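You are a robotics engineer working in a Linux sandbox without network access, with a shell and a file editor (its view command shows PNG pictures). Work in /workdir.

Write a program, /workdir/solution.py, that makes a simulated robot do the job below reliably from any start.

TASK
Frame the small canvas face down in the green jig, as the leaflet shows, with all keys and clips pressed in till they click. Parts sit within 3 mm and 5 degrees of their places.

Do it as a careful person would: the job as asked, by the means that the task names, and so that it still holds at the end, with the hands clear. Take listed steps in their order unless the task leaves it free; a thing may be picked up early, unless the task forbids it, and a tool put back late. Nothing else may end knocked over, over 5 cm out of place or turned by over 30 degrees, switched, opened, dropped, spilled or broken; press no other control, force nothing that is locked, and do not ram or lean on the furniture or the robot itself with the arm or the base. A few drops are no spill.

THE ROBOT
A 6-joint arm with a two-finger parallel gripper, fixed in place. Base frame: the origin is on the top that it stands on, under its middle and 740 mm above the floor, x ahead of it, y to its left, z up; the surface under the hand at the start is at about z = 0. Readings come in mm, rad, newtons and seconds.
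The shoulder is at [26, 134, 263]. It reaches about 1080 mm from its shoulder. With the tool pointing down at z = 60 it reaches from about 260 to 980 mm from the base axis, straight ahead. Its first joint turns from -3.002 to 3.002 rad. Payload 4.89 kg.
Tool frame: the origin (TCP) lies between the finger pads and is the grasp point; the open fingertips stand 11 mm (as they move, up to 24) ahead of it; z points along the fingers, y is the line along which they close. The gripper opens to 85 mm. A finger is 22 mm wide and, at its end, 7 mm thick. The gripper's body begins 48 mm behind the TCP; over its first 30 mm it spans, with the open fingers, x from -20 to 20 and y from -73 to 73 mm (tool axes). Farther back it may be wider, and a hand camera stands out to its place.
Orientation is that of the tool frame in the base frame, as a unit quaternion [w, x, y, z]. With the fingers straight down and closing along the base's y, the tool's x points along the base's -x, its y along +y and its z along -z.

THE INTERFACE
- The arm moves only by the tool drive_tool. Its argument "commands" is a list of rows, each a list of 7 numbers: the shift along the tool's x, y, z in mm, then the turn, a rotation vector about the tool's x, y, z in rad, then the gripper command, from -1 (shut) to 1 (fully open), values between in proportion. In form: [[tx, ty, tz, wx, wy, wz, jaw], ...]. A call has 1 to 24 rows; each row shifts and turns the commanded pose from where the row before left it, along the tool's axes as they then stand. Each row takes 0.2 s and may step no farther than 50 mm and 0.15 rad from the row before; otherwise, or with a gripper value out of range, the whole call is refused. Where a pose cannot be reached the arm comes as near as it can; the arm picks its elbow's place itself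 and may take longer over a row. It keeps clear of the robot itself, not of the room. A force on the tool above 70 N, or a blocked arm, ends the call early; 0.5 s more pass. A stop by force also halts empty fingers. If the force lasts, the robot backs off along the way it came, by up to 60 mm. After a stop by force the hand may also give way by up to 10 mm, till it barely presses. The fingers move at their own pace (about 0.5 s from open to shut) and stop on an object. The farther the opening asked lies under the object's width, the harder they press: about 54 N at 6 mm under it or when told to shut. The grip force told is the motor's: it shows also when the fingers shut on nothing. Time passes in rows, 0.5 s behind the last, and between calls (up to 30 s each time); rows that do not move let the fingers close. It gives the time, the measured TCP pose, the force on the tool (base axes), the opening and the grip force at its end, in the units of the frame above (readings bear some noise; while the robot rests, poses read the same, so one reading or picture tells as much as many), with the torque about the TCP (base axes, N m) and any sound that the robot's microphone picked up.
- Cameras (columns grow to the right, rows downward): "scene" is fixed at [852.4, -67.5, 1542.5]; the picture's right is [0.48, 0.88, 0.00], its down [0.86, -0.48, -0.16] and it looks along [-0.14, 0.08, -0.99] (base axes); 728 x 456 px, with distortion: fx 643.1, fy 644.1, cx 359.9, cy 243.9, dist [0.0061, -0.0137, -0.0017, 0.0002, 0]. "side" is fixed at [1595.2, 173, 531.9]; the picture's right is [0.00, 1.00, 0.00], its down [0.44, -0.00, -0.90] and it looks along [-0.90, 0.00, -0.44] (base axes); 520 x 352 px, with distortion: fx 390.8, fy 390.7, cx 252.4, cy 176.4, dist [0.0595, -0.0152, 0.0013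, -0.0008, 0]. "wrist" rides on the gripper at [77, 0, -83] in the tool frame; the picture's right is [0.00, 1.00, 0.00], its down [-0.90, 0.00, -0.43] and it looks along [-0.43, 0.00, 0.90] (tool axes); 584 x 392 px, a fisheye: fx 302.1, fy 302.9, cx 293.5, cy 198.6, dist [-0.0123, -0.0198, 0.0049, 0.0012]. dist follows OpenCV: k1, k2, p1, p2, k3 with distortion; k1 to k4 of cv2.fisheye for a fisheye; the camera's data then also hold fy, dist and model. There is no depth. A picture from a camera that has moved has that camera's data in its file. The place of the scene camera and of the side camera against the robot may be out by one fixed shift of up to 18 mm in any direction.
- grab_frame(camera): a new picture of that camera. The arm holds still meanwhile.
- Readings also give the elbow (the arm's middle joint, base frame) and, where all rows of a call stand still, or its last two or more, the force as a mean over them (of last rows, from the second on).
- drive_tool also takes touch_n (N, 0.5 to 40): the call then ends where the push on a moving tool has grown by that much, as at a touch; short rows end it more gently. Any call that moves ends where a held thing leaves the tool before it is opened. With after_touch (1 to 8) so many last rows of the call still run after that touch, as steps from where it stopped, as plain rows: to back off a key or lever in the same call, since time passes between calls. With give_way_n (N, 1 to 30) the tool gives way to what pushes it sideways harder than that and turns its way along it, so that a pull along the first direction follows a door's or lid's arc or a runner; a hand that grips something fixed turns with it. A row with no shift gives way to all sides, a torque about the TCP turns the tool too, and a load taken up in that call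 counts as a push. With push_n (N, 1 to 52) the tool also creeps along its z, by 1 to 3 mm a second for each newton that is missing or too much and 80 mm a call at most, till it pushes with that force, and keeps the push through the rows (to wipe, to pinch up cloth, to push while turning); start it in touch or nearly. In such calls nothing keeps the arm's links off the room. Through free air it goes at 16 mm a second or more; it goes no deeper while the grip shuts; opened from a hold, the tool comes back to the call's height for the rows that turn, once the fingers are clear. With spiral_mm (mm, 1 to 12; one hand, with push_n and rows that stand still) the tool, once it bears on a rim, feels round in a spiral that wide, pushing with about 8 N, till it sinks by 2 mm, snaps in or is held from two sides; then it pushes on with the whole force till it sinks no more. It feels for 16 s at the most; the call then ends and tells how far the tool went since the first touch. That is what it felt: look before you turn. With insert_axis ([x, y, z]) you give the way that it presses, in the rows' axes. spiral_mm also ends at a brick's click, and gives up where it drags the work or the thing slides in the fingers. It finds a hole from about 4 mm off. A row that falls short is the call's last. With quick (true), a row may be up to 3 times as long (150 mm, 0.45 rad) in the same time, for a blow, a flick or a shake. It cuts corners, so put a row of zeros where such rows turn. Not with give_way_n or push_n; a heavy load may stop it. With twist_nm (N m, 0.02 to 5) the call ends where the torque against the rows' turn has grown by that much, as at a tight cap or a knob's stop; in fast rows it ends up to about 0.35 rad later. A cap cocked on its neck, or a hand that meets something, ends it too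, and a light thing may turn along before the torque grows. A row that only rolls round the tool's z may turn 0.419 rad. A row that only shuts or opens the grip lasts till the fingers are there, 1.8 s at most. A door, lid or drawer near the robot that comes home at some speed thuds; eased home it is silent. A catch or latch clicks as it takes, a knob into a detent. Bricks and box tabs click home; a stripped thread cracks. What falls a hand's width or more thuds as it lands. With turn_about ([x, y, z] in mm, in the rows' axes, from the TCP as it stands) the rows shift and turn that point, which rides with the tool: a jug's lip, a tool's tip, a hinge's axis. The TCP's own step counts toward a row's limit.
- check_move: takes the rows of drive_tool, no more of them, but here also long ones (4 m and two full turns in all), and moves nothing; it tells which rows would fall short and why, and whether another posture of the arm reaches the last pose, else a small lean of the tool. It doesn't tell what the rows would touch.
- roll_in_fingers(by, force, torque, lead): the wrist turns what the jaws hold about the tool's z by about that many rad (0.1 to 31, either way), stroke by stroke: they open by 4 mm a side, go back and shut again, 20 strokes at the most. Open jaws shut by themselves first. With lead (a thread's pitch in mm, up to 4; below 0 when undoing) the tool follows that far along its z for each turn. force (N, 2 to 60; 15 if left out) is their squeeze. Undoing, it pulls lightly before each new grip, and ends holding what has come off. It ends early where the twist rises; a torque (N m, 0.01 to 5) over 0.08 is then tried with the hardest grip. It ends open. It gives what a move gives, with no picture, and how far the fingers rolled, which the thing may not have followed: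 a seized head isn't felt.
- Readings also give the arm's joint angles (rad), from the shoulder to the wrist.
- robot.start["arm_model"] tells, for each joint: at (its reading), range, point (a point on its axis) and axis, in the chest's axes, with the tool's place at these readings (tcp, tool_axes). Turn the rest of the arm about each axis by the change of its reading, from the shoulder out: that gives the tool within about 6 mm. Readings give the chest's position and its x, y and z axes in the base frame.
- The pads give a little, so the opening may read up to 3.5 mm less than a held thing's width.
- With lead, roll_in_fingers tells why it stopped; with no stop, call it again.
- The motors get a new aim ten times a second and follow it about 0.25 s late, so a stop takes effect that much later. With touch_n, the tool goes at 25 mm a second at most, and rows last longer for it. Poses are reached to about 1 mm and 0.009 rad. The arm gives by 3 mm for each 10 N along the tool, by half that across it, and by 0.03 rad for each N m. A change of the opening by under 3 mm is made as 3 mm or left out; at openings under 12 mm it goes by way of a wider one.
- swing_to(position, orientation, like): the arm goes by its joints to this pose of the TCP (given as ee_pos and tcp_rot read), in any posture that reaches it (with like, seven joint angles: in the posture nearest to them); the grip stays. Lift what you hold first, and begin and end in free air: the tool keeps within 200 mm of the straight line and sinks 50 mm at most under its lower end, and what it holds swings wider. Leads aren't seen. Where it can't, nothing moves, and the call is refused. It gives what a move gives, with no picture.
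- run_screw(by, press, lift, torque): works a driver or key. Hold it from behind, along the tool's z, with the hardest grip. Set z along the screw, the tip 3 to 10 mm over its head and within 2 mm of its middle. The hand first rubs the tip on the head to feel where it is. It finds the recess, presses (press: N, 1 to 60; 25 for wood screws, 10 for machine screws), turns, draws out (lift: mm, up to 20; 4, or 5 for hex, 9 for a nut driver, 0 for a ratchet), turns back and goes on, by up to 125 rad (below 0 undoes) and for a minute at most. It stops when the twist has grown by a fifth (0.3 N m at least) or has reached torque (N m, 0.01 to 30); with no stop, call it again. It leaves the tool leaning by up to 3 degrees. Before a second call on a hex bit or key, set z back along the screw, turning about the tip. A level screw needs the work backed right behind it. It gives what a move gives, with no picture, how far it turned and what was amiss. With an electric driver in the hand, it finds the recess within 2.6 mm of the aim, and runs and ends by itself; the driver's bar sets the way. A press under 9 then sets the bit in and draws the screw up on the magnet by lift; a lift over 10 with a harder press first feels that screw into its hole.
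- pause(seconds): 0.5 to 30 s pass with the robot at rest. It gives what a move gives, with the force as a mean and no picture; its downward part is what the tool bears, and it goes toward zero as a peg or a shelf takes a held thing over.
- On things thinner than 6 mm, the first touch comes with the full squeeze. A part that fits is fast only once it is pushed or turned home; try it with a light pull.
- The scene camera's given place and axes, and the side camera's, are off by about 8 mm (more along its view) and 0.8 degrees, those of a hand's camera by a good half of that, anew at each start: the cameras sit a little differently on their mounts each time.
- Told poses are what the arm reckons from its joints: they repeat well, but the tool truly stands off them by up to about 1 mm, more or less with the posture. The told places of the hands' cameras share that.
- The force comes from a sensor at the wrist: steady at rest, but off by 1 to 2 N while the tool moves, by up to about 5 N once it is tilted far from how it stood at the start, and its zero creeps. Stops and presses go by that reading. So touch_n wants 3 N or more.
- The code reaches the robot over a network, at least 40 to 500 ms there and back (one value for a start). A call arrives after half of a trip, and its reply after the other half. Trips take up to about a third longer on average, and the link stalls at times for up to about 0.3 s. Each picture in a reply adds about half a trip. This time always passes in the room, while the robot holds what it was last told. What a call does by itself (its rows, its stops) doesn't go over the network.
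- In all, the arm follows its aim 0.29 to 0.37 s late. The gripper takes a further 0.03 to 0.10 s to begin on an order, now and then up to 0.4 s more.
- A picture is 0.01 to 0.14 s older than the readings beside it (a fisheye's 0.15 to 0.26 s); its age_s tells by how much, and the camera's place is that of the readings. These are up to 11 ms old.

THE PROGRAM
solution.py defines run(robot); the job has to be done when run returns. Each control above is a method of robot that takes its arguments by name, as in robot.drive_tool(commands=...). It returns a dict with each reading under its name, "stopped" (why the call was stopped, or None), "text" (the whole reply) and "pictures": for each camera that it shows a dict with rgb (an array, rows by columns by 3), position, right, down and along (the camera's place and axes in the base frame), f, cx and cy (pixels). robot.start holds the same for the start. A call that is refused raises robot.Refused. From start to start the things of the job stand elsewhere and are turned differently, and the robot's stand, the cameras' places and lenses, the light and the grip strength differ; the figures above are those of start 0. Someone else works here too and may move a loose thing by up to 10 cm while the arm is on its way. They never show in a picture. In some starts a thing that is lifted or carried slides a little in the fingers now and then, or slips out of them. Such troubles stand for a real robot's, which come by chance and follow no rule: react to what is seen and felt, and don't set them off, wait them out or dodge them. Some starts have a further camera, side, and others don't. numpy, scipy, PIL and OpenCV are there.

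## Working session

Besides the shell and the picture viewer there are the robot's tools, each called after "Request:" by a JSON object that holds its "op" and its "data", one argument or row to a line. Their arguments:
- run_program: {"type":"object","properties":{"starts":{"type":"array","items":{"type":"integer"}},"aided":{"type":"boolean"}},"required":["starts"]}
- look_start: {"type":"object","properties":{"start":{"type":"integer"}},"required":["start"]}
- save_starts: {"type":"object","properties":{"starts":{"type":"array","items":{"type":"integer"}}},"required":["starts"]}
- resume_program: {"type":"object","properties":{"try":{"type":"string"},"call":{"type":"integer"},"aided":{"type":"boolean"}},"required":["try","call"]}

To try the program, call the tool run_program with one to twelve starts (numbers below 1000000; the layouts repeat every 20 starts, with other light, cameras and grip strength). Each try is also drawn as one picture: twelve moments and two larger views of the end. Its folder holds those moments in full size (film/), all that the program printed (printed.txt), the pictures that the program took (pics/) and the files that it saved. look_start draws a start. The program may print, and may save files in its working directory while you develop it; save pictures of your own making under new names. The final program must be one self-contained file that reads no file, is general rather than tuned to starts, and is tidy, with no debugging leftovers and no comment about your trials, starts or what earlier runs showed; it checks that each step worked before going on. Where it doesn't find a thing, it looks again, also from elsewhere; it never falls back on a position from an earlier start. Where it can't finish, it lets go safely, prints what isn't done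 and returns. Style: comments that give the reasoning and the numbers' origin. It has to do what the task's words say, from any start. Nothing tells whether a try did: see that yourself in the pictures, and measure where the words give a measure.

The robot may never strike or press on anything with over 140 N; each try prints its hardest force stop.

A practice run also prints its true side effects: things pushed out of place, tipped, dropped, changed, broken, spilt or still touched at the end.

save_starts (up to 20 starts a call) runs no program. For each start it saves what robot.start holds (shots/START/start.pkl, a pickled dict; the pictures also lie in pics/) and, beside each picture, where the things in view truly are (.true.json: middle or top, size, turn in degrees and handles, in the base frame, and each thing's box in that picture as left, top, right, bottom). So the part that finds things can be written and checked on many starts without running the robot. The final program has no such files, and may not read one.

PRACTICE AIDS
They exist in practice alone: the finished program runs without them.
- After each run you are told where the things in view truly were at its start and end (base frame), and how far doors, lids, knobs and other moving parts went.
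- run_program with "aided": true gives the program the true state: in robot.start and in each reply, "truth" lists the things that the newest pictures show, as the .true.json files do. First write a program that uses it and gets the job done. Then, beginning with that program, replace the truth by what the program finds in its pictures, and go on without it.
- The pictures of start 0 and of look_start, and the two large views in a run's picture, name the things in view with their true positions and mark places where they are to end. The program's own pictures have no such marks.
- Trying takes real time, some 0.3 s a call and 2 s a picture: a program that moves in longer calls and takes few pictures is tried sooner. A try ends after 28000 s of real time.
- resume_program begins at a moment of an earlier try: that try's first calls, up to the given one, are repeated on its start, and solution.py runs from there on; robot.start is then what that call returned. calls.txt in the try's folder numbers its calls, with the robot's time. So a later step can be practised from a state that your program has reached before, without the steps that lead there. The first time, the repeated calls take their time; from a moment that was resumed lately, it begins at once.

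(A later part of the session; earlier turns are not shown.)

```bash
cd /workdir; cat src/p5*
```

```text
# ----------------------------------------------------------------------------------------
# Finding things in pictures
# ----------------------------------------------------------------------------------------

class Kind:
    """A sort of thing: its look (an Outline or a Solid), the least distance between the middles
    of two of them, boxes (low, high) that fill it, and its look from close by if that differs."""

    def __init__(self, name, look, apart, *boxes, close_look=None):
        self.name, self.look, self.apart, self.boxes = name, look, apart, boxes
        self.close_look = close_look or look
        self.small = isinstance(look, Solid)
        self.middle = (np.min([low for low, _ in boxes], 0) + np.max([high for _, high in boxes], 0)) / 2


def moulding_kind(name, length):
    half = length / 2
    return Kind(name, moulding_outline(length), 28, ((-half + 5, -17, 0), (half - 5, 0, MOULDING_HEIGHT)),
                ((-half + 22, 0, 0), (half - 22, 17, MOULDING_HEIGHT)),
                ((-half + 36, 17, 0), (half - 36, 17 + LIP_WIDTH, LIP_HEIGHT)),
                close_look=moulding_silhouette(length))


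LONG, SHORT = moulding_kind("long moulding", FRAME_LENGTH), moulding_kind("short moulding", FRAME_WIDTH)
RACK = Kind("clip holder", HOLDER, 45, ((-105, -25, 0), (105, 25, 16)))
STRETCHER = [(-120, -92, -90, 90), (92, 120, -90, 90), (-92, 92, -90, -62), (-92, 92, 62, 90), (-11, 11, -62, 62)]
PICTURE = Kind("canvas", CANVAS, 150, ((-120, -90, 0), (120, 90, CLOTH_TOP)),
               *[((x0, y0, 0), (x1, y1, CANVAS_HEIGHT)) for x0, x1, y0, y1 in STRETCHER])
KEYS = Kind("key", KEY, 16, ((-10, -7.2, -8), (10, 7.2, 8)))
CLIPS = Kind("clip", CLIP, 16, ((-7, -7, 0), (27, 7, TAB_THICKNESS)), ((-7, -7, 0), (7, 7, KNOB_TOP)),
             ((-3, -3, -PIN_LENGTH), (3, 3, 0)))


class Thing:
    def __init__(self, kind, pose, match, view):
        self.kind, self.pose, self.match, self.view = kind, pose, match, view
        self.placed = False
        self.sure = False  # seen whole and from above
        self.hanging = False  # a clip on a ledge, found by its edges
        self.failures = 0
        self.best = match  # of all looks so far; splashes of paint stay under 0.85
        self.doubts = 0  # how often a close look has not borne it out

    @property
    def credit(self):
        return self.best - 0.1 * self.doubts

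    def seen(self, pose, match):
        self.pose, self.match, self.best = pose, match, max(self.best, match)
        if match > 0.88:
            self.doubts = 0

    @property
    def point(self):
        return apply(self.pose, self.kind.middle)

    def boxes(self, pose=None):
        return [Box(self.pose if pose is None else pose, low, high) for low, high in self.kind.boxes]

    def points(self, pose=None):
        return np.vstack([box.points(8 if self.kind.small else 24) for box in self.boxes(pose)])


def on_bench(jig, points, margin=0.0):
    return np.all(np.abs(apply(inv(jig), points)[..., :2] - BENCH_MIDDLE) < BENCH_HALF - margin, -1)


def match_shape(chart, cell, face, angles, band):
    """For each cell of a chart: how well a face centred there fits at its best turn (mean
    inside less mean in a band round it), and that turn."""
    half = math.ceil((norm(face[:, :2], axis=1).max() + band) / cell) + 1
    padded = cv2.copyMakeBorder(chart, half, half, half, half, cv2.BORDER_CONSTANT, value=0)
    best, turns = np.full(chart.shape, -np.inf, np.float32), np.zeros(chart.shape)
    for angle in angles:
        inside = np.zeros((2 * half + 1,) * 2, np.uint8)
        corners = apply(turn(z=angle), face)[:, :2] / cell + half
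        cv2.fillPoly(inside, [(corners * 16).round().astype(np.int32)], 1, shift=4)
        gap = cv2.distanceTransform(1 - inside, cv2.DIST_L2, 3) * cell
        around = (gap > 0) & (gap <= band)
        score = cv2.matchTemplate(padded, np.float32(inside / inside.sum() - around / around.sum()), cv2.TM_CCORR)
        turns[score > best] = angle
        best = np.maximum(best, score)
    return best, turns


def peaks(score, window, least, count):
    top = (score >= cv2.dilate(score, np.ones((window, window), np.uint8))) & (score > least)
    return sorted(map(tuple, np.argwhere(top)), key=lambda cell: -score[cell])[:count]


def find_jig(views):
    """The green plate, 360 by 300. The ratio of green to red is used because a colour cast
    only shifts it as a whole. The blocks then give the exact pose."""
    grid = ground_grid(shift(*views[0].pose[:2, 3], PLATE_TOP), (1700, 1700), 8.0)
    total, count = np.zeros(grid.shape[:2], np.float32), 1e-3
    for view in views:
        smooth = np.log(cv2.GaussianBlur(view.rgb, (0, 0), 1.5) + 8)
        green, shown = view.from_above(smooth[..., 1] - smooth[..., 0], grid)
        total, count = total + green * shown, count + shown
    green = total / count - np.median((total / count)[count > 0.5])
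    chart = np.float32(((5 * green).clip(0, 1) - 0.4) * (count > 0.5))
    score, turns = match_shape(chart, 8.0, GREEN_FACE, np.radians(range(0, 180, 2)), 20)
    for cell in peaks(score, 21, 0.4, 3):
        pose, share, _ = fit_outline(JIG, level([*grid[cell][:2], 0], turns[cell]), views,
                                     (10, 10, 0, 0, 0, 0.05), (14, 10, 6, 4, 4), (3, 3, 3, 0.007, 0.007, 0.007))
        if share > 0.45:
            return pose
    return None


def find_leaflet(views, jig, guess=None):
    """The white board, standing beside one of the jig's long sides (or near a guess). Tried
    on a coarse grid of poses, then on finer ones, then fitted by its edges."""
    def ring(out):
        corners = rectangle(-BOARD_WIDTH / 2 - out, BOARD_WIDTH / 2 + out, -out, BOARD_LENGTH + out, 0)
        return np.vstack([np.linspace(a, b, 8, endpoint=False) for a, b in zip(corners, np.roll(corners, -1, 0))])

    charts = []
    for view in views:
        white = cv2.morphologyEx(view.rgb.min(2), cv2.MORPH_CLOSE, np.ones((7, 7)))  # wipes the print
        charts.append((cv2.GaussianBlur(white, (0, 0), 1.5) / 40 - 3).clip(-0.5, 0.5) * view.usable)

    def best(poses, margin):
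        points = apply(BOARD, np.vstack([ring(-margin), ring(-70), ring(margin)]))
        points = points @ poses[:, :3, :3].transpose(0, 2, 1) + poses[:, None, :3, 3]
        score = 0
        for view, chart in zip(views, charts):
            pixels = view.project(points).astype(np.float32)
            score = score + cv2.remap(chart, pixels, None, cv2.INTER_LINEAR) @ np.repeat([1, 0.5, -1], 32)
        return poses[score.argmax()]

    def around(pose, across, along, step, angle, count):
        spots = lattice(np.arange(-across, across + 1, step), np.arange(-along, along + 1, step), [0])
        return np.array([pose @ turn(z=k * angle) for k in range(-count, count + 1)])[:, None] + \
            np.array([shift(*pose[:3, :3] @ spot) - np.eye(4) for spot in spots])

    guesses = [jig @ turn(z=k * math.pi) @ shift(y=270) for k in (0, 1)] if guess is None else [guess]
    pose = best(np.concatenate([around(g, 240, 140, 20, rad(5), 6).reshape(-1, 4, 4) for g in guesses]), 22)
    pose = best(around(pose, 28, 28, 4, rad(1), 7).reshape(-1, 4, 4), 7)
    board, share, _ = fit_outline(LEAFLET, pose @ BOARD, views, (5, 5, 5, 0.004, 0.02, 0.02), (6, 4, 3, 3))
    foot = board @ inv(BOARD)
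    return level([*foot[:2, 3], 0], yaw_of(foot)), share


def shows_holes(view, outline, pose):
    """Whether a hole is dark where there should be one. It tells a long moulding from a short
    one when an end is hidden."""
    darkness = []
    for hole in outline.holes:
        pixels = view.project(apply(pose, hole.mean(0) + np.array([(0, 0, 0), (8, 0, 0), (-8, 0, 0)])))
        if view.shows(pixels).all():
            inside, *beside = map_coordinates(view.rgb[..., 0], pixels.T[::-1], order=1)
            darkness.append(inside / (min(beside) + 1))
    return not outline.holes or min(darkness, default=1) < 0.75


def large_guesses(view, kind, pose, heights):
    """For each height, the poses to start a fit from. A moulding is set on its hole, the
    darkest spot near its middle, as a hidden end leaves its place open."""
    poses = [pose]
    if kind in (LONG, SHORT):
        spots = apply(pose, lattice(np.arange(-42, 43), np.arange(-7, 8), [MOULDING_HEIGHT]))
        pixels = view.project(spots)
        red = map_coordinates(cv2.GaussianBlur(view.rgb[..., 0], (0, 0), 1.2), pixels.T[::-1], order=1)
        pose = moved(pose, spots[np.where(view.shows(pixels), red, np.inf).argmin()])
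        poses = [pose @ turn(z=flip) @ shift(0, -HOLE_OFFSET, -MOULDING_HEIGHT) for flip in (0, math.pi)]
    sight = apply(poses[0], kind.look.points.mean(0)) - view.pose[:3, 3]
    return [[shift(*sight * height / sight[2]) @ pose for pose in poses] for height in heights]


def fit_large(view, kind, guess):
    pose, share, _ = fit_outline(kind.look, guess, [view], (6, 5, 0, 0, 0, 0.04), (9, 5, 3, 2))
    tilted, more, _ = fit_outline(kind.look, pose, [view], (4, 4, 10, 0.1, 0.1, 0.03), (9, 6, 4, 2, 2))
    if share < min(more - 0.12, 0.75) or guess[2, 3] > 1:  # it lies on something
        pose, share = tilted, more - 0.05
    in_view = view.shows(view.project(apply(pose, kind.look.points))).mean() > 0.6
    return Thing(kind, pose, share if in_view and shows_holes(view, kind.look, pose) else 0.0, view)


def find_large(view, bench, kinds, taken):
    """Mouldings, holder and canvas, by the shapes of their top faces. `taken` are the boxes of
    what is known to stand there for good; they count neither for nor against a shape."""
    centre = (apply(inv(bench), view.pose[:3, 3] + view.pose[2, 3] * view.pose[:3, 2]) * [1, 1, 0])
    grid = ground_grid(bench @ shift(*centre) @ shift(z=22), (840, 840), 3.0)
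    rgb, shown = view.from_above(cv2.GaussianBlur(view.rgb, (0, 0), 0.8), grid)
    known = np.zeros(view.usable.shape, np.uint8)
    for box in taken:
        cv2.fillConvexPoly(known, cv2.convexHull(view.project(box.points(40)).round().astype(np.int32)), 1)
    shown &= on_bench(bench, grid) & (view.from_above(known, grid)[0] == 0)
    # Wood is 2 to 3 times as bright as the bench, with at least 1.22 times as much red as blue.
    red, _, blue = np.moveaxis(rgb + 1, -1, 0)
    charts = {WOOD: (red / BENCH_GREY - 1.3).clip(0, 1) * (6 * (red / blue - 1.05)).clip(0, 1),
              WHITE: (1.5 * (np.minimum(red, blue) / BENCH_GREY - 1.2)).clip(0, 1)}
    found = []
    for kind in kinds:
        chart = np.float32((charts[kind.look.mix] - 0.4) * shown)
        if chart.max() < 0.2:
            continue
        angles = np.radians(range(0, 360 if kind in (LONG, SHORT) else 180, 3))
        score, turns = match_shape(chart, 3.0, kind.look.faces[0], angles, 12)
        for cell in peaks(score, 9, 0.35, 6):
            pose = level([*grid[cell][:2], 0], turns[cell] + yaw_of(bench))
            over_jig = np.all(np.abs(apply(inv(bench), grid[cell])[:2]) < (200, 170))
            for guesses in large_guesses(view, kind, pose, (0, PLATE_TOP + 4, FRAME_TOP) if over_jig else (0,)):
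                thing = max((fit_large(view, kind, guess) for guess in guesses), key=lambda thing: thing.match)
                if thing.match > 0.68:
                    found.append(thing)
                    break
    kept = []
    for thing in sorted(found, key=lambda t: -t.match):
        # Only a moulding that lies across another can share its ground.
        if not any(box.gap(np.r_[thing.point[:2], other.pose[2, 3] + 2]) < 5
                   and (abs(thing.pose[:3, 0] @ other.pose[:3, 0]) > 0.97 or other.kind is PICTURE)
                   for other in kept for box in other.boxes()):
            kept.append(thing)
    return kept


def find_small(view, bench, kind, ground_at, ruled_out):
    """Keys or clips: spots of their colour, each then compared with drawings of the part."""
    height = view.pose[2, 3]
    middle = view.pose[:2, 3] + 0.5 * height * view.pose[:2, 2]
    grid = ground_grid(shift(*middle, 12), (1.8 * height + 80,) * 2, BAR_CELL)
    chart, shown = view.from_above(view.channel(kind.look.mix), grid)
    # Cut off by the hand or the picture's edge, the end of a block looks like a small part.
    inner = shown & (cv2.erode(view.from_above(view.field, grid)[0], np.ones((19, 19))) > 0)
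    inner &= on_bench(bench, grid)
    if not inner.any():
        return []
    chart[~shown] = np.percentile(chart[inner], 30)
    smooth = cv2.GaussianBlur(chart, (0, 0), 2.0)
    spots = smooth - backdrop(smooth)
    found = []
    for cell in peaks(np.float32(spots * inner), 13, 22 if kind is KEYS else 15, 14):
        ray, point = grid[cell] - view.pose[:3, 3], grid[cell]
        for _ in range(2):
            ground = ground_at(point)
            point = grid[cell] + ray * (ground + 11 - grid[cell][2]) / ray[2]
        if ruled_out(kind, point) or any(norm(thing.point - point) < 16 for thing in found):
            continue
        match, pose = search_solid(kind.look, np.r_[point[:2], ground], view, kind.look.attitudes)[0]
        # Splashes of paint have the size of these parts, but are duller or of another hue.
        patch = Patch(view, kind.look, apply(pose, kind.middle), 22)
        red, bright, blue = patch.colour(pose) + 1
        if kind is KEYS:
            match -= max(0, 140 - bright) / 150 + 2 * max(0, abs(red / blue - 0.97) - 0.08)
        else:
            red, green, blue = patch.colour(pose, glints=False) + 1
            off_hue = abs(green - blue - 0.615 * (red - blue)) / max(red - blue, 50)
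            match -= max(0, 110 - bright) / 300 + 3 * max(0, off_hue - 0.035) + max(0, 0.3 - (red - blue) / green)
        if match > 0.52 and view.shows(view.project(apply(pose, kind.look.corners))).mean() > 0.55:
            found.append(Thing(kind, pose, match, view))
    return found


def pin_end(view, pose):
    """From above, a clip that stands on its knob has the same outline either way round. But the
    end with the pin has ten times the fine contrast of the bare one."""
    grey = np.log(view.rgb[..., 1] + 20)
    fine = np.abs(cv2.GaussianBlur(grey, (0, 0), 0.7) - cv2.GaussianBlur(grey, (0, 0), 1.6))
    spots = lattice(range(-3, 4), range(-3, 4), [-2])
    return max(pose, pose @ shift(20) @ turn(z=math.pi),
               key=lambda pose: map_coordinates(fine, view.project(apply(pose, spots)).T[::-1], order=1).mean())


def knob_offset(view, top, across):
    """How far along the jaws' line a held clip's knob, bright between the dark pads, is seen
    from where it is reckoned to be."""
    offsets = np.arange(-2, 2.01, 0.1)
    probes = top + (offsets[:, None] + [-7.4, -6.2, 6.2, 7.4])[..., None] * across
    image = cv2.GaussianBlur(view.channel((1, 0, -0.5)), (0, 0), 0.7)
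    return offsets[np.argmax([-1, 1, 1, -1] @ map_coordinates(image, view.project(probes).T[::-1], order=1))]


def foot_evidence(view, pose):
    """A key only clicks with its foot down: the end whose last 1.3 mm are 0.45 mm narrower all
    round. Seen aslant, that ledge is a thin line on the side, as bright as the end face.
    Returns grey levels that speak for the foot being at the pose's -z end (or, below 0, at +z)."""
    eye = apply(inv(pose), view.pose[:3, 3])
    end, along = np.sign(eye[2]), np.linspace(-1, 1, 30)
    if abs(eye[1]) > abs(eye[0]):
        facing, edge = 1, np.c_[8 * along, np.sign(eye[1]) * (3.6 + 2.88 * np.abs(along))]
    else:
        facing, edge = 0, np.c_[np.full(30, 10 * np.sign(eye[0])), 5 * along]
    sight = np.abs(eye - [*edge.mean(0), 8 * end])
    depths = np.arange(-3.5, 5.01, 0.1)  # down the side from that end; below 0 they fall on its face
    pixels = view.project(apply(pose, [at_height(edge, end * (8 - depth)) for depth in depths]))
    if not 0.45 < sight[facing] / sight[2] < 1.7 or norm(sight) > 160 or not view.shows(pixels).all():
        return 0.0
    grey = map_coordinates(view.channel((0.3, 0.4, 0.3)), [pixels[..., 1], pixels[..., 0]], order=3).mean(1)
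    width, fits = 0.45 * sight[2] / sight[facing], []
    for start, blur in lattice(np.arange(-2, 1.51, 0.1), np.arange(0.2, 0.91, 0.1)):
        face, inner, outer = (ndtr((start + depth - depths) / blur) for depth in (0, 1.3, 1.3 + width))
        terms = np.c_[face, outer - inner, (depths - start).clip(0), np.ones(len(depths))]
        weights, miss = np.linalg.lstsq(terms, grey, rcond=None)[:2]
        fits.append((miss.sum(), *weights[:2]))
    _, contrast, ledge = min(fits)
    _FOOT.append((round(ledge / contrast, 2), round(contrast), round(math.degrees(math.atan2(sight[facing], sight[2]))), round(norm(sight)), facing, int(end)))
    return end * abs(contrast) * np.clip(1 - 3 * ledge / contrast, -1, 1)


_FOOT = []


def find_knob(view, point):
    """Where the pin of an upright clip is, within 22 mm of a point at the height of its tab.
    It goes by the knob's round edge, whatever its colour."""
    image = cv2.GaussianBlur(view.rgb, (0, 0), 0.7)
    pins = point + lattice(np.arange(-22, 22.1, 0.8), np.arange(-22, 22.1, 0.8), [0])
    inner, outer = (cv2.remap(image, view.project(pins[:, None] + ring).astype(np.float32), None, cv2.INTER_LINEAR)
                    for ring in (circle(0, 0, KNOB_WIDTH / 2 + out, KNOB_TOP, 24) for out in (-1.2, 0.2)))
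    return pins[np.log(norm(inner - outer, axis=-1) + 1).mean(1).argmax()]


def find_tab(view, hole):
    """The pose of a clip standing in a hole, or None. Polished brass can be as pale as the wood,
    so this goes by the tab's three edges, not its colour. The hole's place may be 2 mm off,
    which alone would turn the tab by 5 degrees, so place and turn are sought together."""
    image = cv2.GaussianBlur(view.rgb, (0, 0), 0.7)
    points = at_height([(x, y) for y in (-7, 7) for x in range(-5, 27)] + [(27, y) for y in np.linspace(-6, 6, 16)],
                       TAB_THICKNESS)
    across = 0.6 * np.repeat([Y, X], [64, 16], 0)

    def contrasts(poses):
        sides = np.stack([points - across, points + across])[:, None] @ poses[:, :3, :3].transpose(0, 2, 1)
        one, other = (cv2.remap(image, pixels, None, cv2.INTER_LINEAR)
                      for pixels in view.project(sides + poses[:, None, :3, 3]).astype(np.float32))
        return norm(one - other, axis=-1)

    pose = shift(*hole + UP)
    for pivot, angles, offsets in ((0, np.arange(0, 360, 2), np.linspace(-2, 2, 6)),
                                   (11, np.linspace(-4, 4, 33), np.linspace(-1, 1, 11))):
        turns = np.array([pose @ shift(pivot) @ turn(z=rad(angle)) @ shift(-pivot) for angle in angles])
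        poses = (turns[:, None] @ np.array([shift(*offset) for offset in lattice(offsets, offsets)])).reshape(-1, 4, 4)
        pose = poses[np.sqrt(contrasts(poses)).mean(1).argmax()]
    # Even in glaring light most of a tab's edge differs by over 9 grey levels, bare wood by under 7.
    return pose if np.percentile(contrasts(pose[None]), 20) > 8 else None
```

```bash
cd /workdir; cat src/p8*
```

```text
# ----------------------------------------------------------------------------------------
# Handling: taking, carrying and setting down parts, and making room for that
# ----------------------------------------------------------------------------------------

Plan = namedtuple("Plan", "part grasp goal worth")
LEAST_ROOM = 0.3  # the holds and the links' balls bring their own margins
# Places to look from, in the jig's axes; from 340 mm up each shows about 450 mm square.
RIGHT_SIDE = [(60, 190), (330, 330), (470, 130), (330, -60)]
LEFT_SIDE = [(-280, 20), (-460, -10), (-250, 260)]


class Handler(Workplace):
    def __init__(self, robot):
        super().__init__(robot)
        self.leaflet_home = None
        self.searched = 0  # looks spent on the part that is wanted now
        self.source = None  # how the held part lay before it was taken
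        self.held_width = None  # what the jaws read on it, where it lies square in them
        self.release = 85.0  # the opening that frees it
        self.trim = np.eye(4)  # what the commands must differ by to put it where it is meant
        self.tumbled = False  # keys are laid out foot down, but one has fallen or lain otherwise

    # ---- planning

    def hold_room(self, poses, grasps, boxes):
        """The room for the arm with each hold (columns) on a part at each pose (rows), and above it."""
        tools = np.asarray(poses)[:, None] @ np.array([grasp.tool for grasp in grasps]).reshape(-1, 4, 4)
        openings, gap = np.array([grasp.opening for grasp in grasps]), np.zeros(tools.shape[:2])
        for opening in set(openings):
            these = tools[:, openings == opening].reshape(-1, 4, 4)
            gaps = np.minimum(self.room(these, opening, boxes), self.room(raised(these, 45), opening, boxes, 4))
            gap[:, openings == opening] = gaps.reshape(len(tools), -1)
        return gap

    def reachable(self, part, grasps, boxes):
        """The holds with room for the arm where the part lies, best first; room adds to their worth."""
        gaps = self.hold_room([part.pose], grasps, boxes)[0]
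        grasps = [g._replace(worth=g.worth + 0.06 * min(gap, 5)) for g, gap in zip(grasps, gaps) if gap > LEAST_ROOM]
        return sorted(grasps, key=lambda grasp: -grasp.worth)

    def can_take(self, part, boxes, rough=True):
        return any(self.reachable(part, grasps_of(part, faces, []), boxes)
                   for faces in [ANY_FACES[part.kind]] + [rough_faces(part)] * rough)

    def plan(self, part, grasps, goals, boxes):
        """The best of the reachable holds that also has room at one of the goals, which are
        listed in order of liking. Little rolling of the wrist is liked too, and a wrist that is
        not nearly straight, where it moves unsteadily. None if there is no such hold."""
        for first in range(0, len(grasps) if len(goals) else 0, 12):
            some = grasps[first:first + 12]
            room = self.hold_room(goals, some, boxes)
            if room.max() > LEAST_ROOM:
                tools = np.array([part.pose, *goals])[:, None] @ np.array([grasp.tool for grasp in some])
                side, roll = posture(tools.reshape(-1, 4, 4))[0].T[4:].reshape(2, *tools.shape[:2])
                worth = 0.02 * (np.minimum(room, 8) - 8 - np.abs(roll[1:] - roll[0])) + [grasp.worth for grasp in some]
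                worth -= np.maximum(0.55 - np.sin(side[1:]), 0)
                worth = np.where(room > LEAST_ROOM, worth - np.linspace(0, 0.2, len(goals))[:, None], -np.inf)
                row, column = np.unravel_index(worth.argmax(), worth.shape)
                return Plan(part, some[column], goals[row], worth.max())
        return None

    def free_spots(self, part, attitude, near, boxes):
        """Poses on the bare bench, nearest first, where the part can be taken from any side."""
        points = apply(self.jig, at_height(lattice(np.arange(-540, 541, 20), np.arange(-160, 421, 20)), 0))
        reach = norm((points - SHOULDER)[:, :2], axis=1)
        clear = np.min([box.gap(points + 8 * UP) for box in boxes], 0)
        spots, poses = [], []
        for point in sorted(points[(reach > 370) & (reach < 840) & (clear > 42)], key=lambda point: norm(point - near)):
            bearing = math.atan2(*(point - SHOULDER)[1::-1])
            hands = [hand_pose(point + 30 * UP, bearing + yaw) for yaw in (-1.6, 0, 1.6)]
            if any(norm(point - spot) < 55 for spot in spots) or self.room(hands, 32, boxes).min() < 0:
                continue
            turned = [turn(z=rad(yaw)) @ attitude for yaw in (0, 30, -30, 60, -60, 90, -90, 135, -135, 180)]
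            if part.kind.small:
                here = [part.kind.look.resting(pose, point) for pose in turned]
            else:
                here = [pose for pose in (level(point, yaw_of(pose)) for pose in turned)
                        if on_bench(self.jig, part.points(pose), 20).all()
                        and all(box.gap(part.points(pose)).min() > 20 for box in boxes)]
            spots += [point] * bool(here)
            poses += here
            if len(spots) >= 10:
                break
        return poses

    def handy_spots(self, spots, holds, boxes):
        """The spots where one of the holds has room, even if the part comes to lie a little askew."""
        turned = [[moved(turn(z=angle) @ spot, spot[:3, 3]) for spot in spots] for angle in (-0.12, 0.12)]
        room = np.min([self.hold_room(poses, holds, boxes).max(1, initial=0) for poses in turned], 0)
        return [spot for spot, gap in zip(spots, room) if gap > LEAST_ROOM]

    def plan_aside(self, part, boxes, avoid=(), pick=list):
        """A plan to lay a part on one of the free spots that `pick` leaves. A key is stood
        upright on the way and a clip laid on its side, where a hold allows that."""
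        ways = handy_ways_up(part) + [(part.pose[2, :3], ANY_FACES[part.kind] + rough_faces(part))] * part.kind.small
        for new_up, faces in ways:
            planes = [ground_plane(part.kind, new_up, 0.9)] if part.kind.small else []
            grasps = self.reachable(part, grasps_of(part, faces, planes), boxes)
            spots = self.free_spots(part, righted(part.pose, new_up), part.point, boxes + list(avoid)) if grasps else []
            plan = spots and self.plan(part, grasps, pick(spots), boxes)
            if plan:
                return plan
        return None

    def plan_righting(self, key, boxes):
        """A plan that brings a fallen key nearer to standing on its foot. If the hand cannot lean
        far enough for that where the key lies, the key first goes to where it can."""
        def pick(spots):
            if spots[0][2, :3] @ key.pose[2, :3] < 0.95:
                return spots
            holds = []
            for new_up, faces in handy_ways_up(key):
                grasps = grasps_of(key, faces, [ground_plane(KEYS, new_up, 0.9)])
                room = self.hold_room([moved(turn(z=yaw) @ righted(key.pose, new_up), spot[:3, 3] + 3 * UP)
                                       for spot in spots[::20] for yaw in np.radians(range(0, 360, 45))], grasps, boxes)
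                holds += [grasp for grasp, gap in zip(grasps, room.max(0)) if gap > LEAST_ROOM]
            elsewhere = [spot for spot in spots if distance(spot, key.pose) > 50]
            return elsewhere and (self.handy_spots(elsewhere, holds, boxes) or elsewhere)

        return self.plan_aside(key, boxes, pick=pick)

    # ---- finding a part again

    def inspect(self, part):
        """A fresh look from close by, for someone may have moved the part or its neighbours."""
        if not part.kind.small:
            self.set_jaws(85)
        view = self.look(part.point, 175 if part.kind.small else 320)
        self.update(view, [KEYS, CLIPS] if part.kind.small else COUNT, part)
        self.screen(view, part.kind)
        by_edges = part.kind is CLIPS and (part.failures < 2 or part.view is not view)
        pose = self.hanging_clip(view, part.point) if by_edges else None
        part.hanging = pose is not None
        if part.hanging:
            part.seen(pose, 0.9)
            return
        if part.view is not view:
            if part.best > 0.85 or not part.kind.small:
                self.forget(part)
                self.search_near(part.point)
            part.doubts, part.failures = part.doubts + 2, part.failures + 2
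            raise Failed(f"a {part.kind.name} was not where it had been")
        if part.kind.small and (part.match < 0.9 or part.failures >= 1):
            self.size_up(part)
        if part.kind is CLIPS and part.pose[2, 2] < -0.9:
            part.pose = pin_end(view, part.pose)

    def size_up(self, part):
        """A second look, from the side: it shows how a small part leans or hangs on something,
        and that a splash of paint is flat. After each failure another side is taken."""
        for count in round(part.failures) + np.arange(3):
            side = apply(turn(z=2.4 * count), self.leaflet[:3, 1])
            views = [part.view, self.screen(self.look(part.point, 150, slant=0.6, toward=0.4 * side), part.kind)]
            one, other = (view.pose[:3, 3] - part.point for view in views)
            if one @ other < math.cos(rad(20)) * norm(one) * norm(other):  # else they tell no depth
                break
        resting = fit_solid(part.kind.look, part.pose, views, (2, 2, 0, 0, 0, 0.1))
        leaning = fit_freely(part.kind.look, part.pose, views)
        pose, match = resting if resting[1] > leaning[1] - 0.045 else leaning
        # A part in the shade matches badly; once nothing better turns up, the jaws may try it.
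        if max(match, leaning[1]) < max(0.78 - 0.04 * part.doubts, 0.62):
            part.doubts, part.failures = part.doubts + 1, part.failures + 1
            raise Failed(f"what seemed to be a {part.kind.name} does not look like one")
        # Nothing lies deeper than the bench; such an error is one along the line of sight.
        sight = apply(pose, part.kind.middle) - part.view.pose[:3, 3]
        part.pose = shift(*sight * max(0, -apply(pose, part.kind.look.corners)[:, 2].min()) / sight[2]) @ pose

    def stands_on_foot(self, key):
        """Whether a key is sure to stand foot down. Its pose is turned over if the foot is seen
        at the other end. The ledge is hardly a pixel wide, so several looks are added up."""
        self.tumbled |= key.pose[2, 2] < 0.98
        if not self.tumbled:
            return True
        x, y, z = key.pose[:3, :3].T
        evidence = 0.0
        self.set_jaws(85)
        for side in (y, -y, x, -x) if abs(z[2]) > 0.7 else (z, -z):
            try:
                evidence += foot_evidence(self.look(key.point, 115, slant=0.7, toward=side), key.pose)
            except Failed:
                self.back_off()
            if abs(evidence) > 2 * BENCH_GREY:
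                break
        if evidence < 0:
            key.pose = key.pose @ turn(y=math.pi)
        return evidence > 0.5 * BENCH_GREY and z[2] > 0.98

    def forget(self, part):
        if part in self.things:
            self.things.remove(part)

    def search_near(self, point):
        self.set_jaws(85)
        self.update(self.look(point * [1, 1, 0], 340))

    def search(self, kind):
        """Looks over the bench till a part of this kind turns up: from above, then under the
        leaflet's edges, then from nearer and aslant."""
        sides = LEFT_SIDE + RIGHT_SIDE if kind in (LONG, SHORT) else RIGHT_SIDE + LEFT_SIDE
        looks = [(spot, {}) for spot in sides + [(0, 0)]]
        for edge, inward in (((220, 110, 0), -X), ((-220, 110, 0), X), ((0, -10, 0), Y), ((0, 210, 0), -Y)):
            looks.append((apply(inv(self.jig) @ self.leaflet, edge)[:2],
                          dict(span=240, slant=0.4, toward=self.leaflet[:3, :3] @ inward)))
        looks += [(spot, dict(span=260, slant=0.3)) for spot in lattice([0, 220, -220, 440, -440], [0, 190, -140, 360])]
        for _ in looks:
            # The longer the search has lasted, the less is asked of what is worth a closer look.
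            least = np.interp(self.searched, [0, 8, 12, len(looks)], [0.75, 0.62, 0.6, 0.5])
            most = 1 + self.searched // 8
            likely = [part for part in self.loose(kind) if part.best > 0.85 and part.doubts < 5]
            missing = COUNT[kind] - len(likely) - sum(thing.placed and thing.kind is kind for thing in self.things)
            if likely and missing <= 0 or any(part.best > least and part.failures < most for part in self.loose(kind)):
                return
            spot, how = looks[self.searched % len(looks)]
            self.searched += 1
            self.survey([spot], **how)
        if not self.loose(kind):
            raise Failed(f"no {kind.name} is to be found")

    # ---- taking and setting down

    def take(self, part, grasp):
        """Looks once more from just above the part, then closes the jaws on it."""
        self.set_jaws(grasp.opening)
        hover = self.hover_height(part, grasp)
        self.travel(raised(part.pose @ grasp.tool, hover))
        if part.hanging:  # seen aslant, the knob hides the edges that it was found by
            return self.close_on(part, grasp)
        view = self.screen(self.snap(), part.kind)
        look = part.kind.close_look
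        if part.kind.small:
            pose, match = fit_solid(look, part.pose, [view], (1.5, 1.5, 0, 0, 0, 0.1), 3)
            pose, _ = fit_solid(look, pose, [part.view, view], (1.5, 1.5, 0, 0, 0, 0.1))
        else:
            pose, match, _ = fit_outline(look, part.pose, [view], (1.5, 1.5, 0, 0, 0, 0.01), (3, 2, 1.5))
        if match < 0.4 or distance(pose, part.pose) > 5:
            part.failures += 0.3
            raise Failed(f"a {part.kind.name} was not where it had been")
        part.pose = pose
        self.close_on(part, grasp)

    def hover_height(self, part, grasp):
        """How far over its hold the hand has the fingertips 12 mm above the part."""
        return part.points()[:, 2].max() + 12 - apply(part.pose @ grasp.tool, finger_points(grasp.opening))[:, 2].min()

    def close_on(self, part, grasp):
        arm, tool, hover = self.arm, part.pose @ grasp.tool, self.hover_height(part, grasp)
        arm.settle(raised(tool, hover), 0.5)
        above = arm.aim
        try:
            if arm.nudge((2.5 - hover) * UP, 3.0, touch_n=4) and arm.pose[2, 3] > tool[2, 3] + 3.5:
                raise Failed(f"the fingers met something beside a {part.kind.name}")
            arm.settle(tool, 0.4, 2.0)
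            arm.grip(0)
            # The pads give, so the opening may read up to 3.5 mm short.
            if not max(grasp.width - 3.5, 0.4) < arm.width < (grasp.width + 1.5 if grasp.width else grasp.opening - 2):
                raise Failed(f"the jaws did not close on a {part.kind.name} as they should")
        except Failed:
            part.failures += 1
            arm.grip(grasp.opening)
            arm.move(above, 10)
            raise
        # Closing has centred the part and squared it to the pads; the rest is as measured.
        off = inv(tool) @ arm.pose
        self.grasp = grasp.tool @ shift(off[0, 3], 0, off[2, 3]) @ turn(y=turn_between(np.eye(4), off)[1])
        self.held, self.source, self.release, self.searched = part, part.pose, grasp.opening, 0
        self.held_width = arm.width if grasp.width else None
        part.seen(part.pose, 0.95)

    @property
    def held_pose(self):
        return self.arm.pose @ inv(self.grasp)

    def feel_hold(self):
        if self.arm.width < 0.8 or self.held_width and abs(self.arm.width - self.held_width) > 1.5:
            self.held_width = None
            raise Failed(f"a {self.held.kind.name} has slipped in the fingers")

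    def bring(self, pose):
        """Carries the held part to about a pose in free air. A large part may have slid or turned
        in the plane of the pads, so it is looked at. Of a small one the camera sees too little
        to tell; there the feel of putting it in has to do."""
        self.travel(pose @ self.grasp)
        self.feel_hold()
        kind, reckoned = self.held.kind, self.held_pose
        if kind.small:
            return
        closing = np.abs(self.grasp[:3, 1])
        leeway = np.r_[np.interp(closing, [0, 1], [4, 1]), np.interp(closing, [0, 1], [0.004, 0.06])]
        view, found, least = self.snap(), reckoned, 0.6
        for look in dict.fromkeys([kind.close_look, kind.look]):
            pose, share, _ = fit_outline(look, reckoned, [view], leeway, (8, 5, 3, 2, 1.5))
            # The jaws centre the part, so a fit that has it off to one side has found a wrong edge.
            if share > least and abs(closing @ apply(inv(reckoned), pose[:3, 3])) < 2:
                found, least = pose, share + 0.05  # the coarser outline has to fit clearly better
        # A moulding's place is told by its width in the picture, which is only good to 2 mm.
        if kind is not PICTURE and distance(found, reckoned) < 2.5:
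            found = moved(found, reckoned[:3, 3])
        self.grasp = inv(found) @ self.arm.pose

    def poise(self, pose):
        """Puts the held part exactly at a pose nearby."""
        self.arm.settle(pose @ self.grasp)
        self.trim = self.arm.aim @ inv(pose @ self.grasp)

    def guide(self, pose, step, **guard):
        """Moves the poised part on, `step` mm a row."""
        return self.arm.move(self.trim @ pose @ self.grasp, step, step / 100, **guard)

    def let_go(self):
        part, arm = self.held, self.arm
        part.pose = self.held_pose
        arm.grip(self.release)
        self.held = None
        arm.nudge(22 * UP, 8)

    def set_down(self, goal):
        self.bring(raised(goal, 14))
        self.poise(raised(goal, 14))
        self.guide(raised(goal, -1), 2.5, touch_n=4)
        self.let_go()

    def set_aside(self, part, avoid=()):
        self.inspect(part)
        plan = self.plan_aside(part, self.boxes(part), avoid)
        if not plan:
            part.failures += 1
            raise Failed(f"a {part.kind.name} is in the way and out of reach")
        self.take(part, plan.grasp)
        self.set_down(plan.goal)

    def in_the_way(self, boxes):
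        return [thing for thing in self.things if thing.credit > 0.76 and not thing.placed and thing.kind is not RACK
                and min(box.gap(thing.points()).min() for box in boxes) < 0]

    def recover(self, trouble):
        """After a failed step: the hand free, empty and in the air, and a lost part looked for."""
        arm, part = self.arm, self.held
        if not part:
            return self.back_off()
        part.pose = self.held_pose
        self.tumbled |= part.kind is KEYS
        arm.lift_off(15)
        if arm.width < 0.8 or "left the tool" in trouble:
            self.held = None
            self.forget(part)
            self.search_near(part.point)
        else:
            part.failures += 0.5
            self.put_back()

    def put_back(self):
        """Lays the held part on a free spot, the same side up as before, or where it was."""
        part = self.held
        goals = self.free_spots(part, righted(part.pose, self.source[2, :3]), part.point, self.boxes()) + [self.source]
        room = self.room(np.array(goals) @ self.grasp, self.release, self.boxes(), -1)
        for goal in [goal for goal, gap in zip(goals, room) if gap > 0][:3] + [self.source]:
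            try:
                return self.set_down(goal)
            except Failed:
                if self.arm.stopped:
                    raise
        raise Failed(f"there is no way to set the {part.kind.name} down")

    # ---- the leaflet

    def locate_leaflet(self):
        """Looks at the leaflet from in front."""
        self.set_jaws(85)
        for x, span in ((60, 330), (150, 300), (0, 380)):
            try:
                view = self.look(apply(self.leaflet @ BOARD, (x, 130, 0)), span, slant=0.7, toward=self.leaflet[:3, 1])
            except Failed:
                self.back_off()
                continue
            pose, share = find_leaflet([view], self.jig, self.leaflet)
            if share > 0.7:
                self.leaflet = pose
                return

    def leaflet_places(self):
        """Other places for the leaflet: square behind the jig, or turned as it is now."""
        now = inv(self.jig) @ self.leaflet
        places = [level((x, y, 0), yaw) for x, y, yaw in
                  lattice(np.arange(-80, 201, 15), np.arange(170, 276, 15), np.radians([-6, 0, 6]))]
        places += [shift(x, y) @ now for x, y in lattice(np.arange(-90, 151, 15), np.arange(-60, 61, 15))]
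        return self.jig @ np.array(places)

    def leaflet_ways(self, places):
        """Ways to the places, straight or round one corner: [(cost, stops)], shortest first."""
        now, ways = inv(self.jig) @ self.leaflet, []
        for place in inv(self.jig) @ places:
            cost = distance(now, place) + 150 * norm(turn_between(now, place))
            ways.append((cost, [place]))
            for corner in ((now[0, 3], place[1, 3], 0), (place[0, 3], now[1, 3], 0)):
                if min(norm(corner - now[:3, 3]), norm(corner - place[:3, 3])) > 20:
                    ways.append((cost + 30, [moved(place, corner), place]))
        return [(cost, [self.jig @ stop for stop in stops]) for cost, stops in sorted(ways, key=lambda way: way[0])]

    def leaflet_path(self, stops, step):
        return [pose for a, b in zip([self.leaflet] + stops, stops) for pose in line(a, b, step, step / 500)]

    def swept(self, stops):
        return [Box(pose, (-BOARD_WIDTH / 2, 0, 0), (BOARD_WIDTH / 2, FOOT_DEPTH, 30))
                for pose in [self.leaflet] + self.leaflet_path(stops, 20)]

    def run_into(self, swept):
        """The loose parts that the leaflet would come too near to; it may move off from one."""
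        gaps = [(thing, [box.gap(thing.points()).min() for box in swept])
                for thing in self.things
                if thing.credit > 0.76 and not thing.placed and norm(thing.point - swept[0].pose[:3, 3]) < 600]
        return [thing for thing, gap in gaps if min(gap) < min(6, gap[0] - 1)]

    def leaflet_grasp(self, stops):
        """A hold on the board's top edge that the arm can keep all the way, or None."""
        path = [self.leaflet] + self.leaflet_path(stops, 40)
        others = self.boxes(leaflet=False)
        edge = BOARD @ shift(0, BOARD_LENGTH - 24 + finger_reach(3), -1.5) @ turn(x=math.pi / 2)  # 24 mm of overlap
        tools = np.array([edge @ shift(x) @ turn(z=flip) for x in (80, 30, 130, -20, 180) for flip in (0, math.pi)])
        room = np.min([self.room(pose @ tools @ shift(z=-back), 40, others + leaflet_boxes(pose, 0))
                       for pose in path for back in (0, 50)], 0)
        return tools[(np.minimum(room, 10) - 0.3 * np.arange(len(tools))).argmax()] if room.max() > 1 else None

    def shift_leaflet(self, places, helps, part=None):
        """Slides the leaflet to the nearest of the places that `helps`, judged by the boxes of
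        all things with the leaflet there. The `part` that it is done for is not among these."""
        self.locate_leaflet()
        fixed = self.fixtures() + [box for thing in self.things if thing.kind is RACK for box in thing.boxes()]
        body = np.vstack([box.points(30) for box in leaflet_boxes(np.eye(4), 0)])

        def clearance(poses):
            points = np.vstack([apply(pose, body) for pose in poses])
            return np.array([box.gap(points).min() for box in fixed])

        least = np.minimum(np.minimum(clearance([self.leaflet]), clearance([self.leaflet_home])) - 1, 4)
        verdicts, best = {}, None
        for cost, stops in self.leaflet_ways(places):
            if best and cost > best[0]:
                break
            if not verdicts.get(stops[-1].tobytes(), True) or any(clearance(self.leaflet_path(stops, 30)) < least):
                continue
            moving = self.run_into(self.swept(stops))
            cost += sum(70 if thing.kind.small else 200 for thing in moving)
            if best and cost > best[0]:
                continue
            place = stops[-1].tobytes()
            if place not in verdicts:
                verdicts[place] = helps(self.boxes(part, *moving, leaflet=False) + leaflet_boxes(stops[-1], 8))
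            if verdicts[place] and self.leaflet_grasp(stops) is not None:
                best = cost, stops
        if not best:
            raise Failed("there is no better place for the leaflet")
        self.slide_leaflet(best[1])

    def slide_leaflet(self, stops):
        """The leaflet stays on the bench all the way, so it cannot be dropped."""
        arm = self.arm
        swept, after = self.swept(stops), leaflet_boxes(stops[-1], 8)
        # Parts that it would run into or hem in go first; one that cannot be taken is pushed along.
        near = self.in_the_way([Box(stops[-1], (-300, -80, 0), (300, 260, 50))])
        hemmed = [thing for thing in near if thing.kind.small
                  and not self.can_take(thing, self.boxes(thing, leaflet=False) + after, rough=False)]
        for thing in dict.fromkeys(self.run_into(swept) + hemmed):
            movable = thing.failures < 2 and thing.kind is not RACK
            if movable and self.plan_aside(thing, self.boxes(thing), swept + after):
                self.set_aside(thing, swept + after)
        tool = self.leaflet_grasp(stops)
        if tool is None:
            raise Failed("the leaflet is out of reach")
        self.set_jaws(40)
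        self.travel(self.leaflet @ tool @ shift(z=-50))
        try:
            if arm.move(self.leaflet @ tool, 4, touch_n=4):
                raise Failed("the fingers met the leaflet")
            arm.grip(0)
            if not 1 < arm.width < 6:
                raise Failed("the jaws did not close on the leaflet")
            tool = inv(self.leaflet) @ arm.aim
            try:
                if arm.follow(np.array(self.leaflet_path(stops, 5)) @ tool, touch_n=12):
                    raise Failed("the leaflet met something")
            finally:
                foot = arm.pose @ inv(tool)
                self.leaflet = level(foot[:3, 3] * [1, 1, 0], yaw_of(foot))
        finally:
            arm.grip(40)
            arm.move(arm.aim @ shift(z=-50), 10)
        self.locate_leaflet()
```

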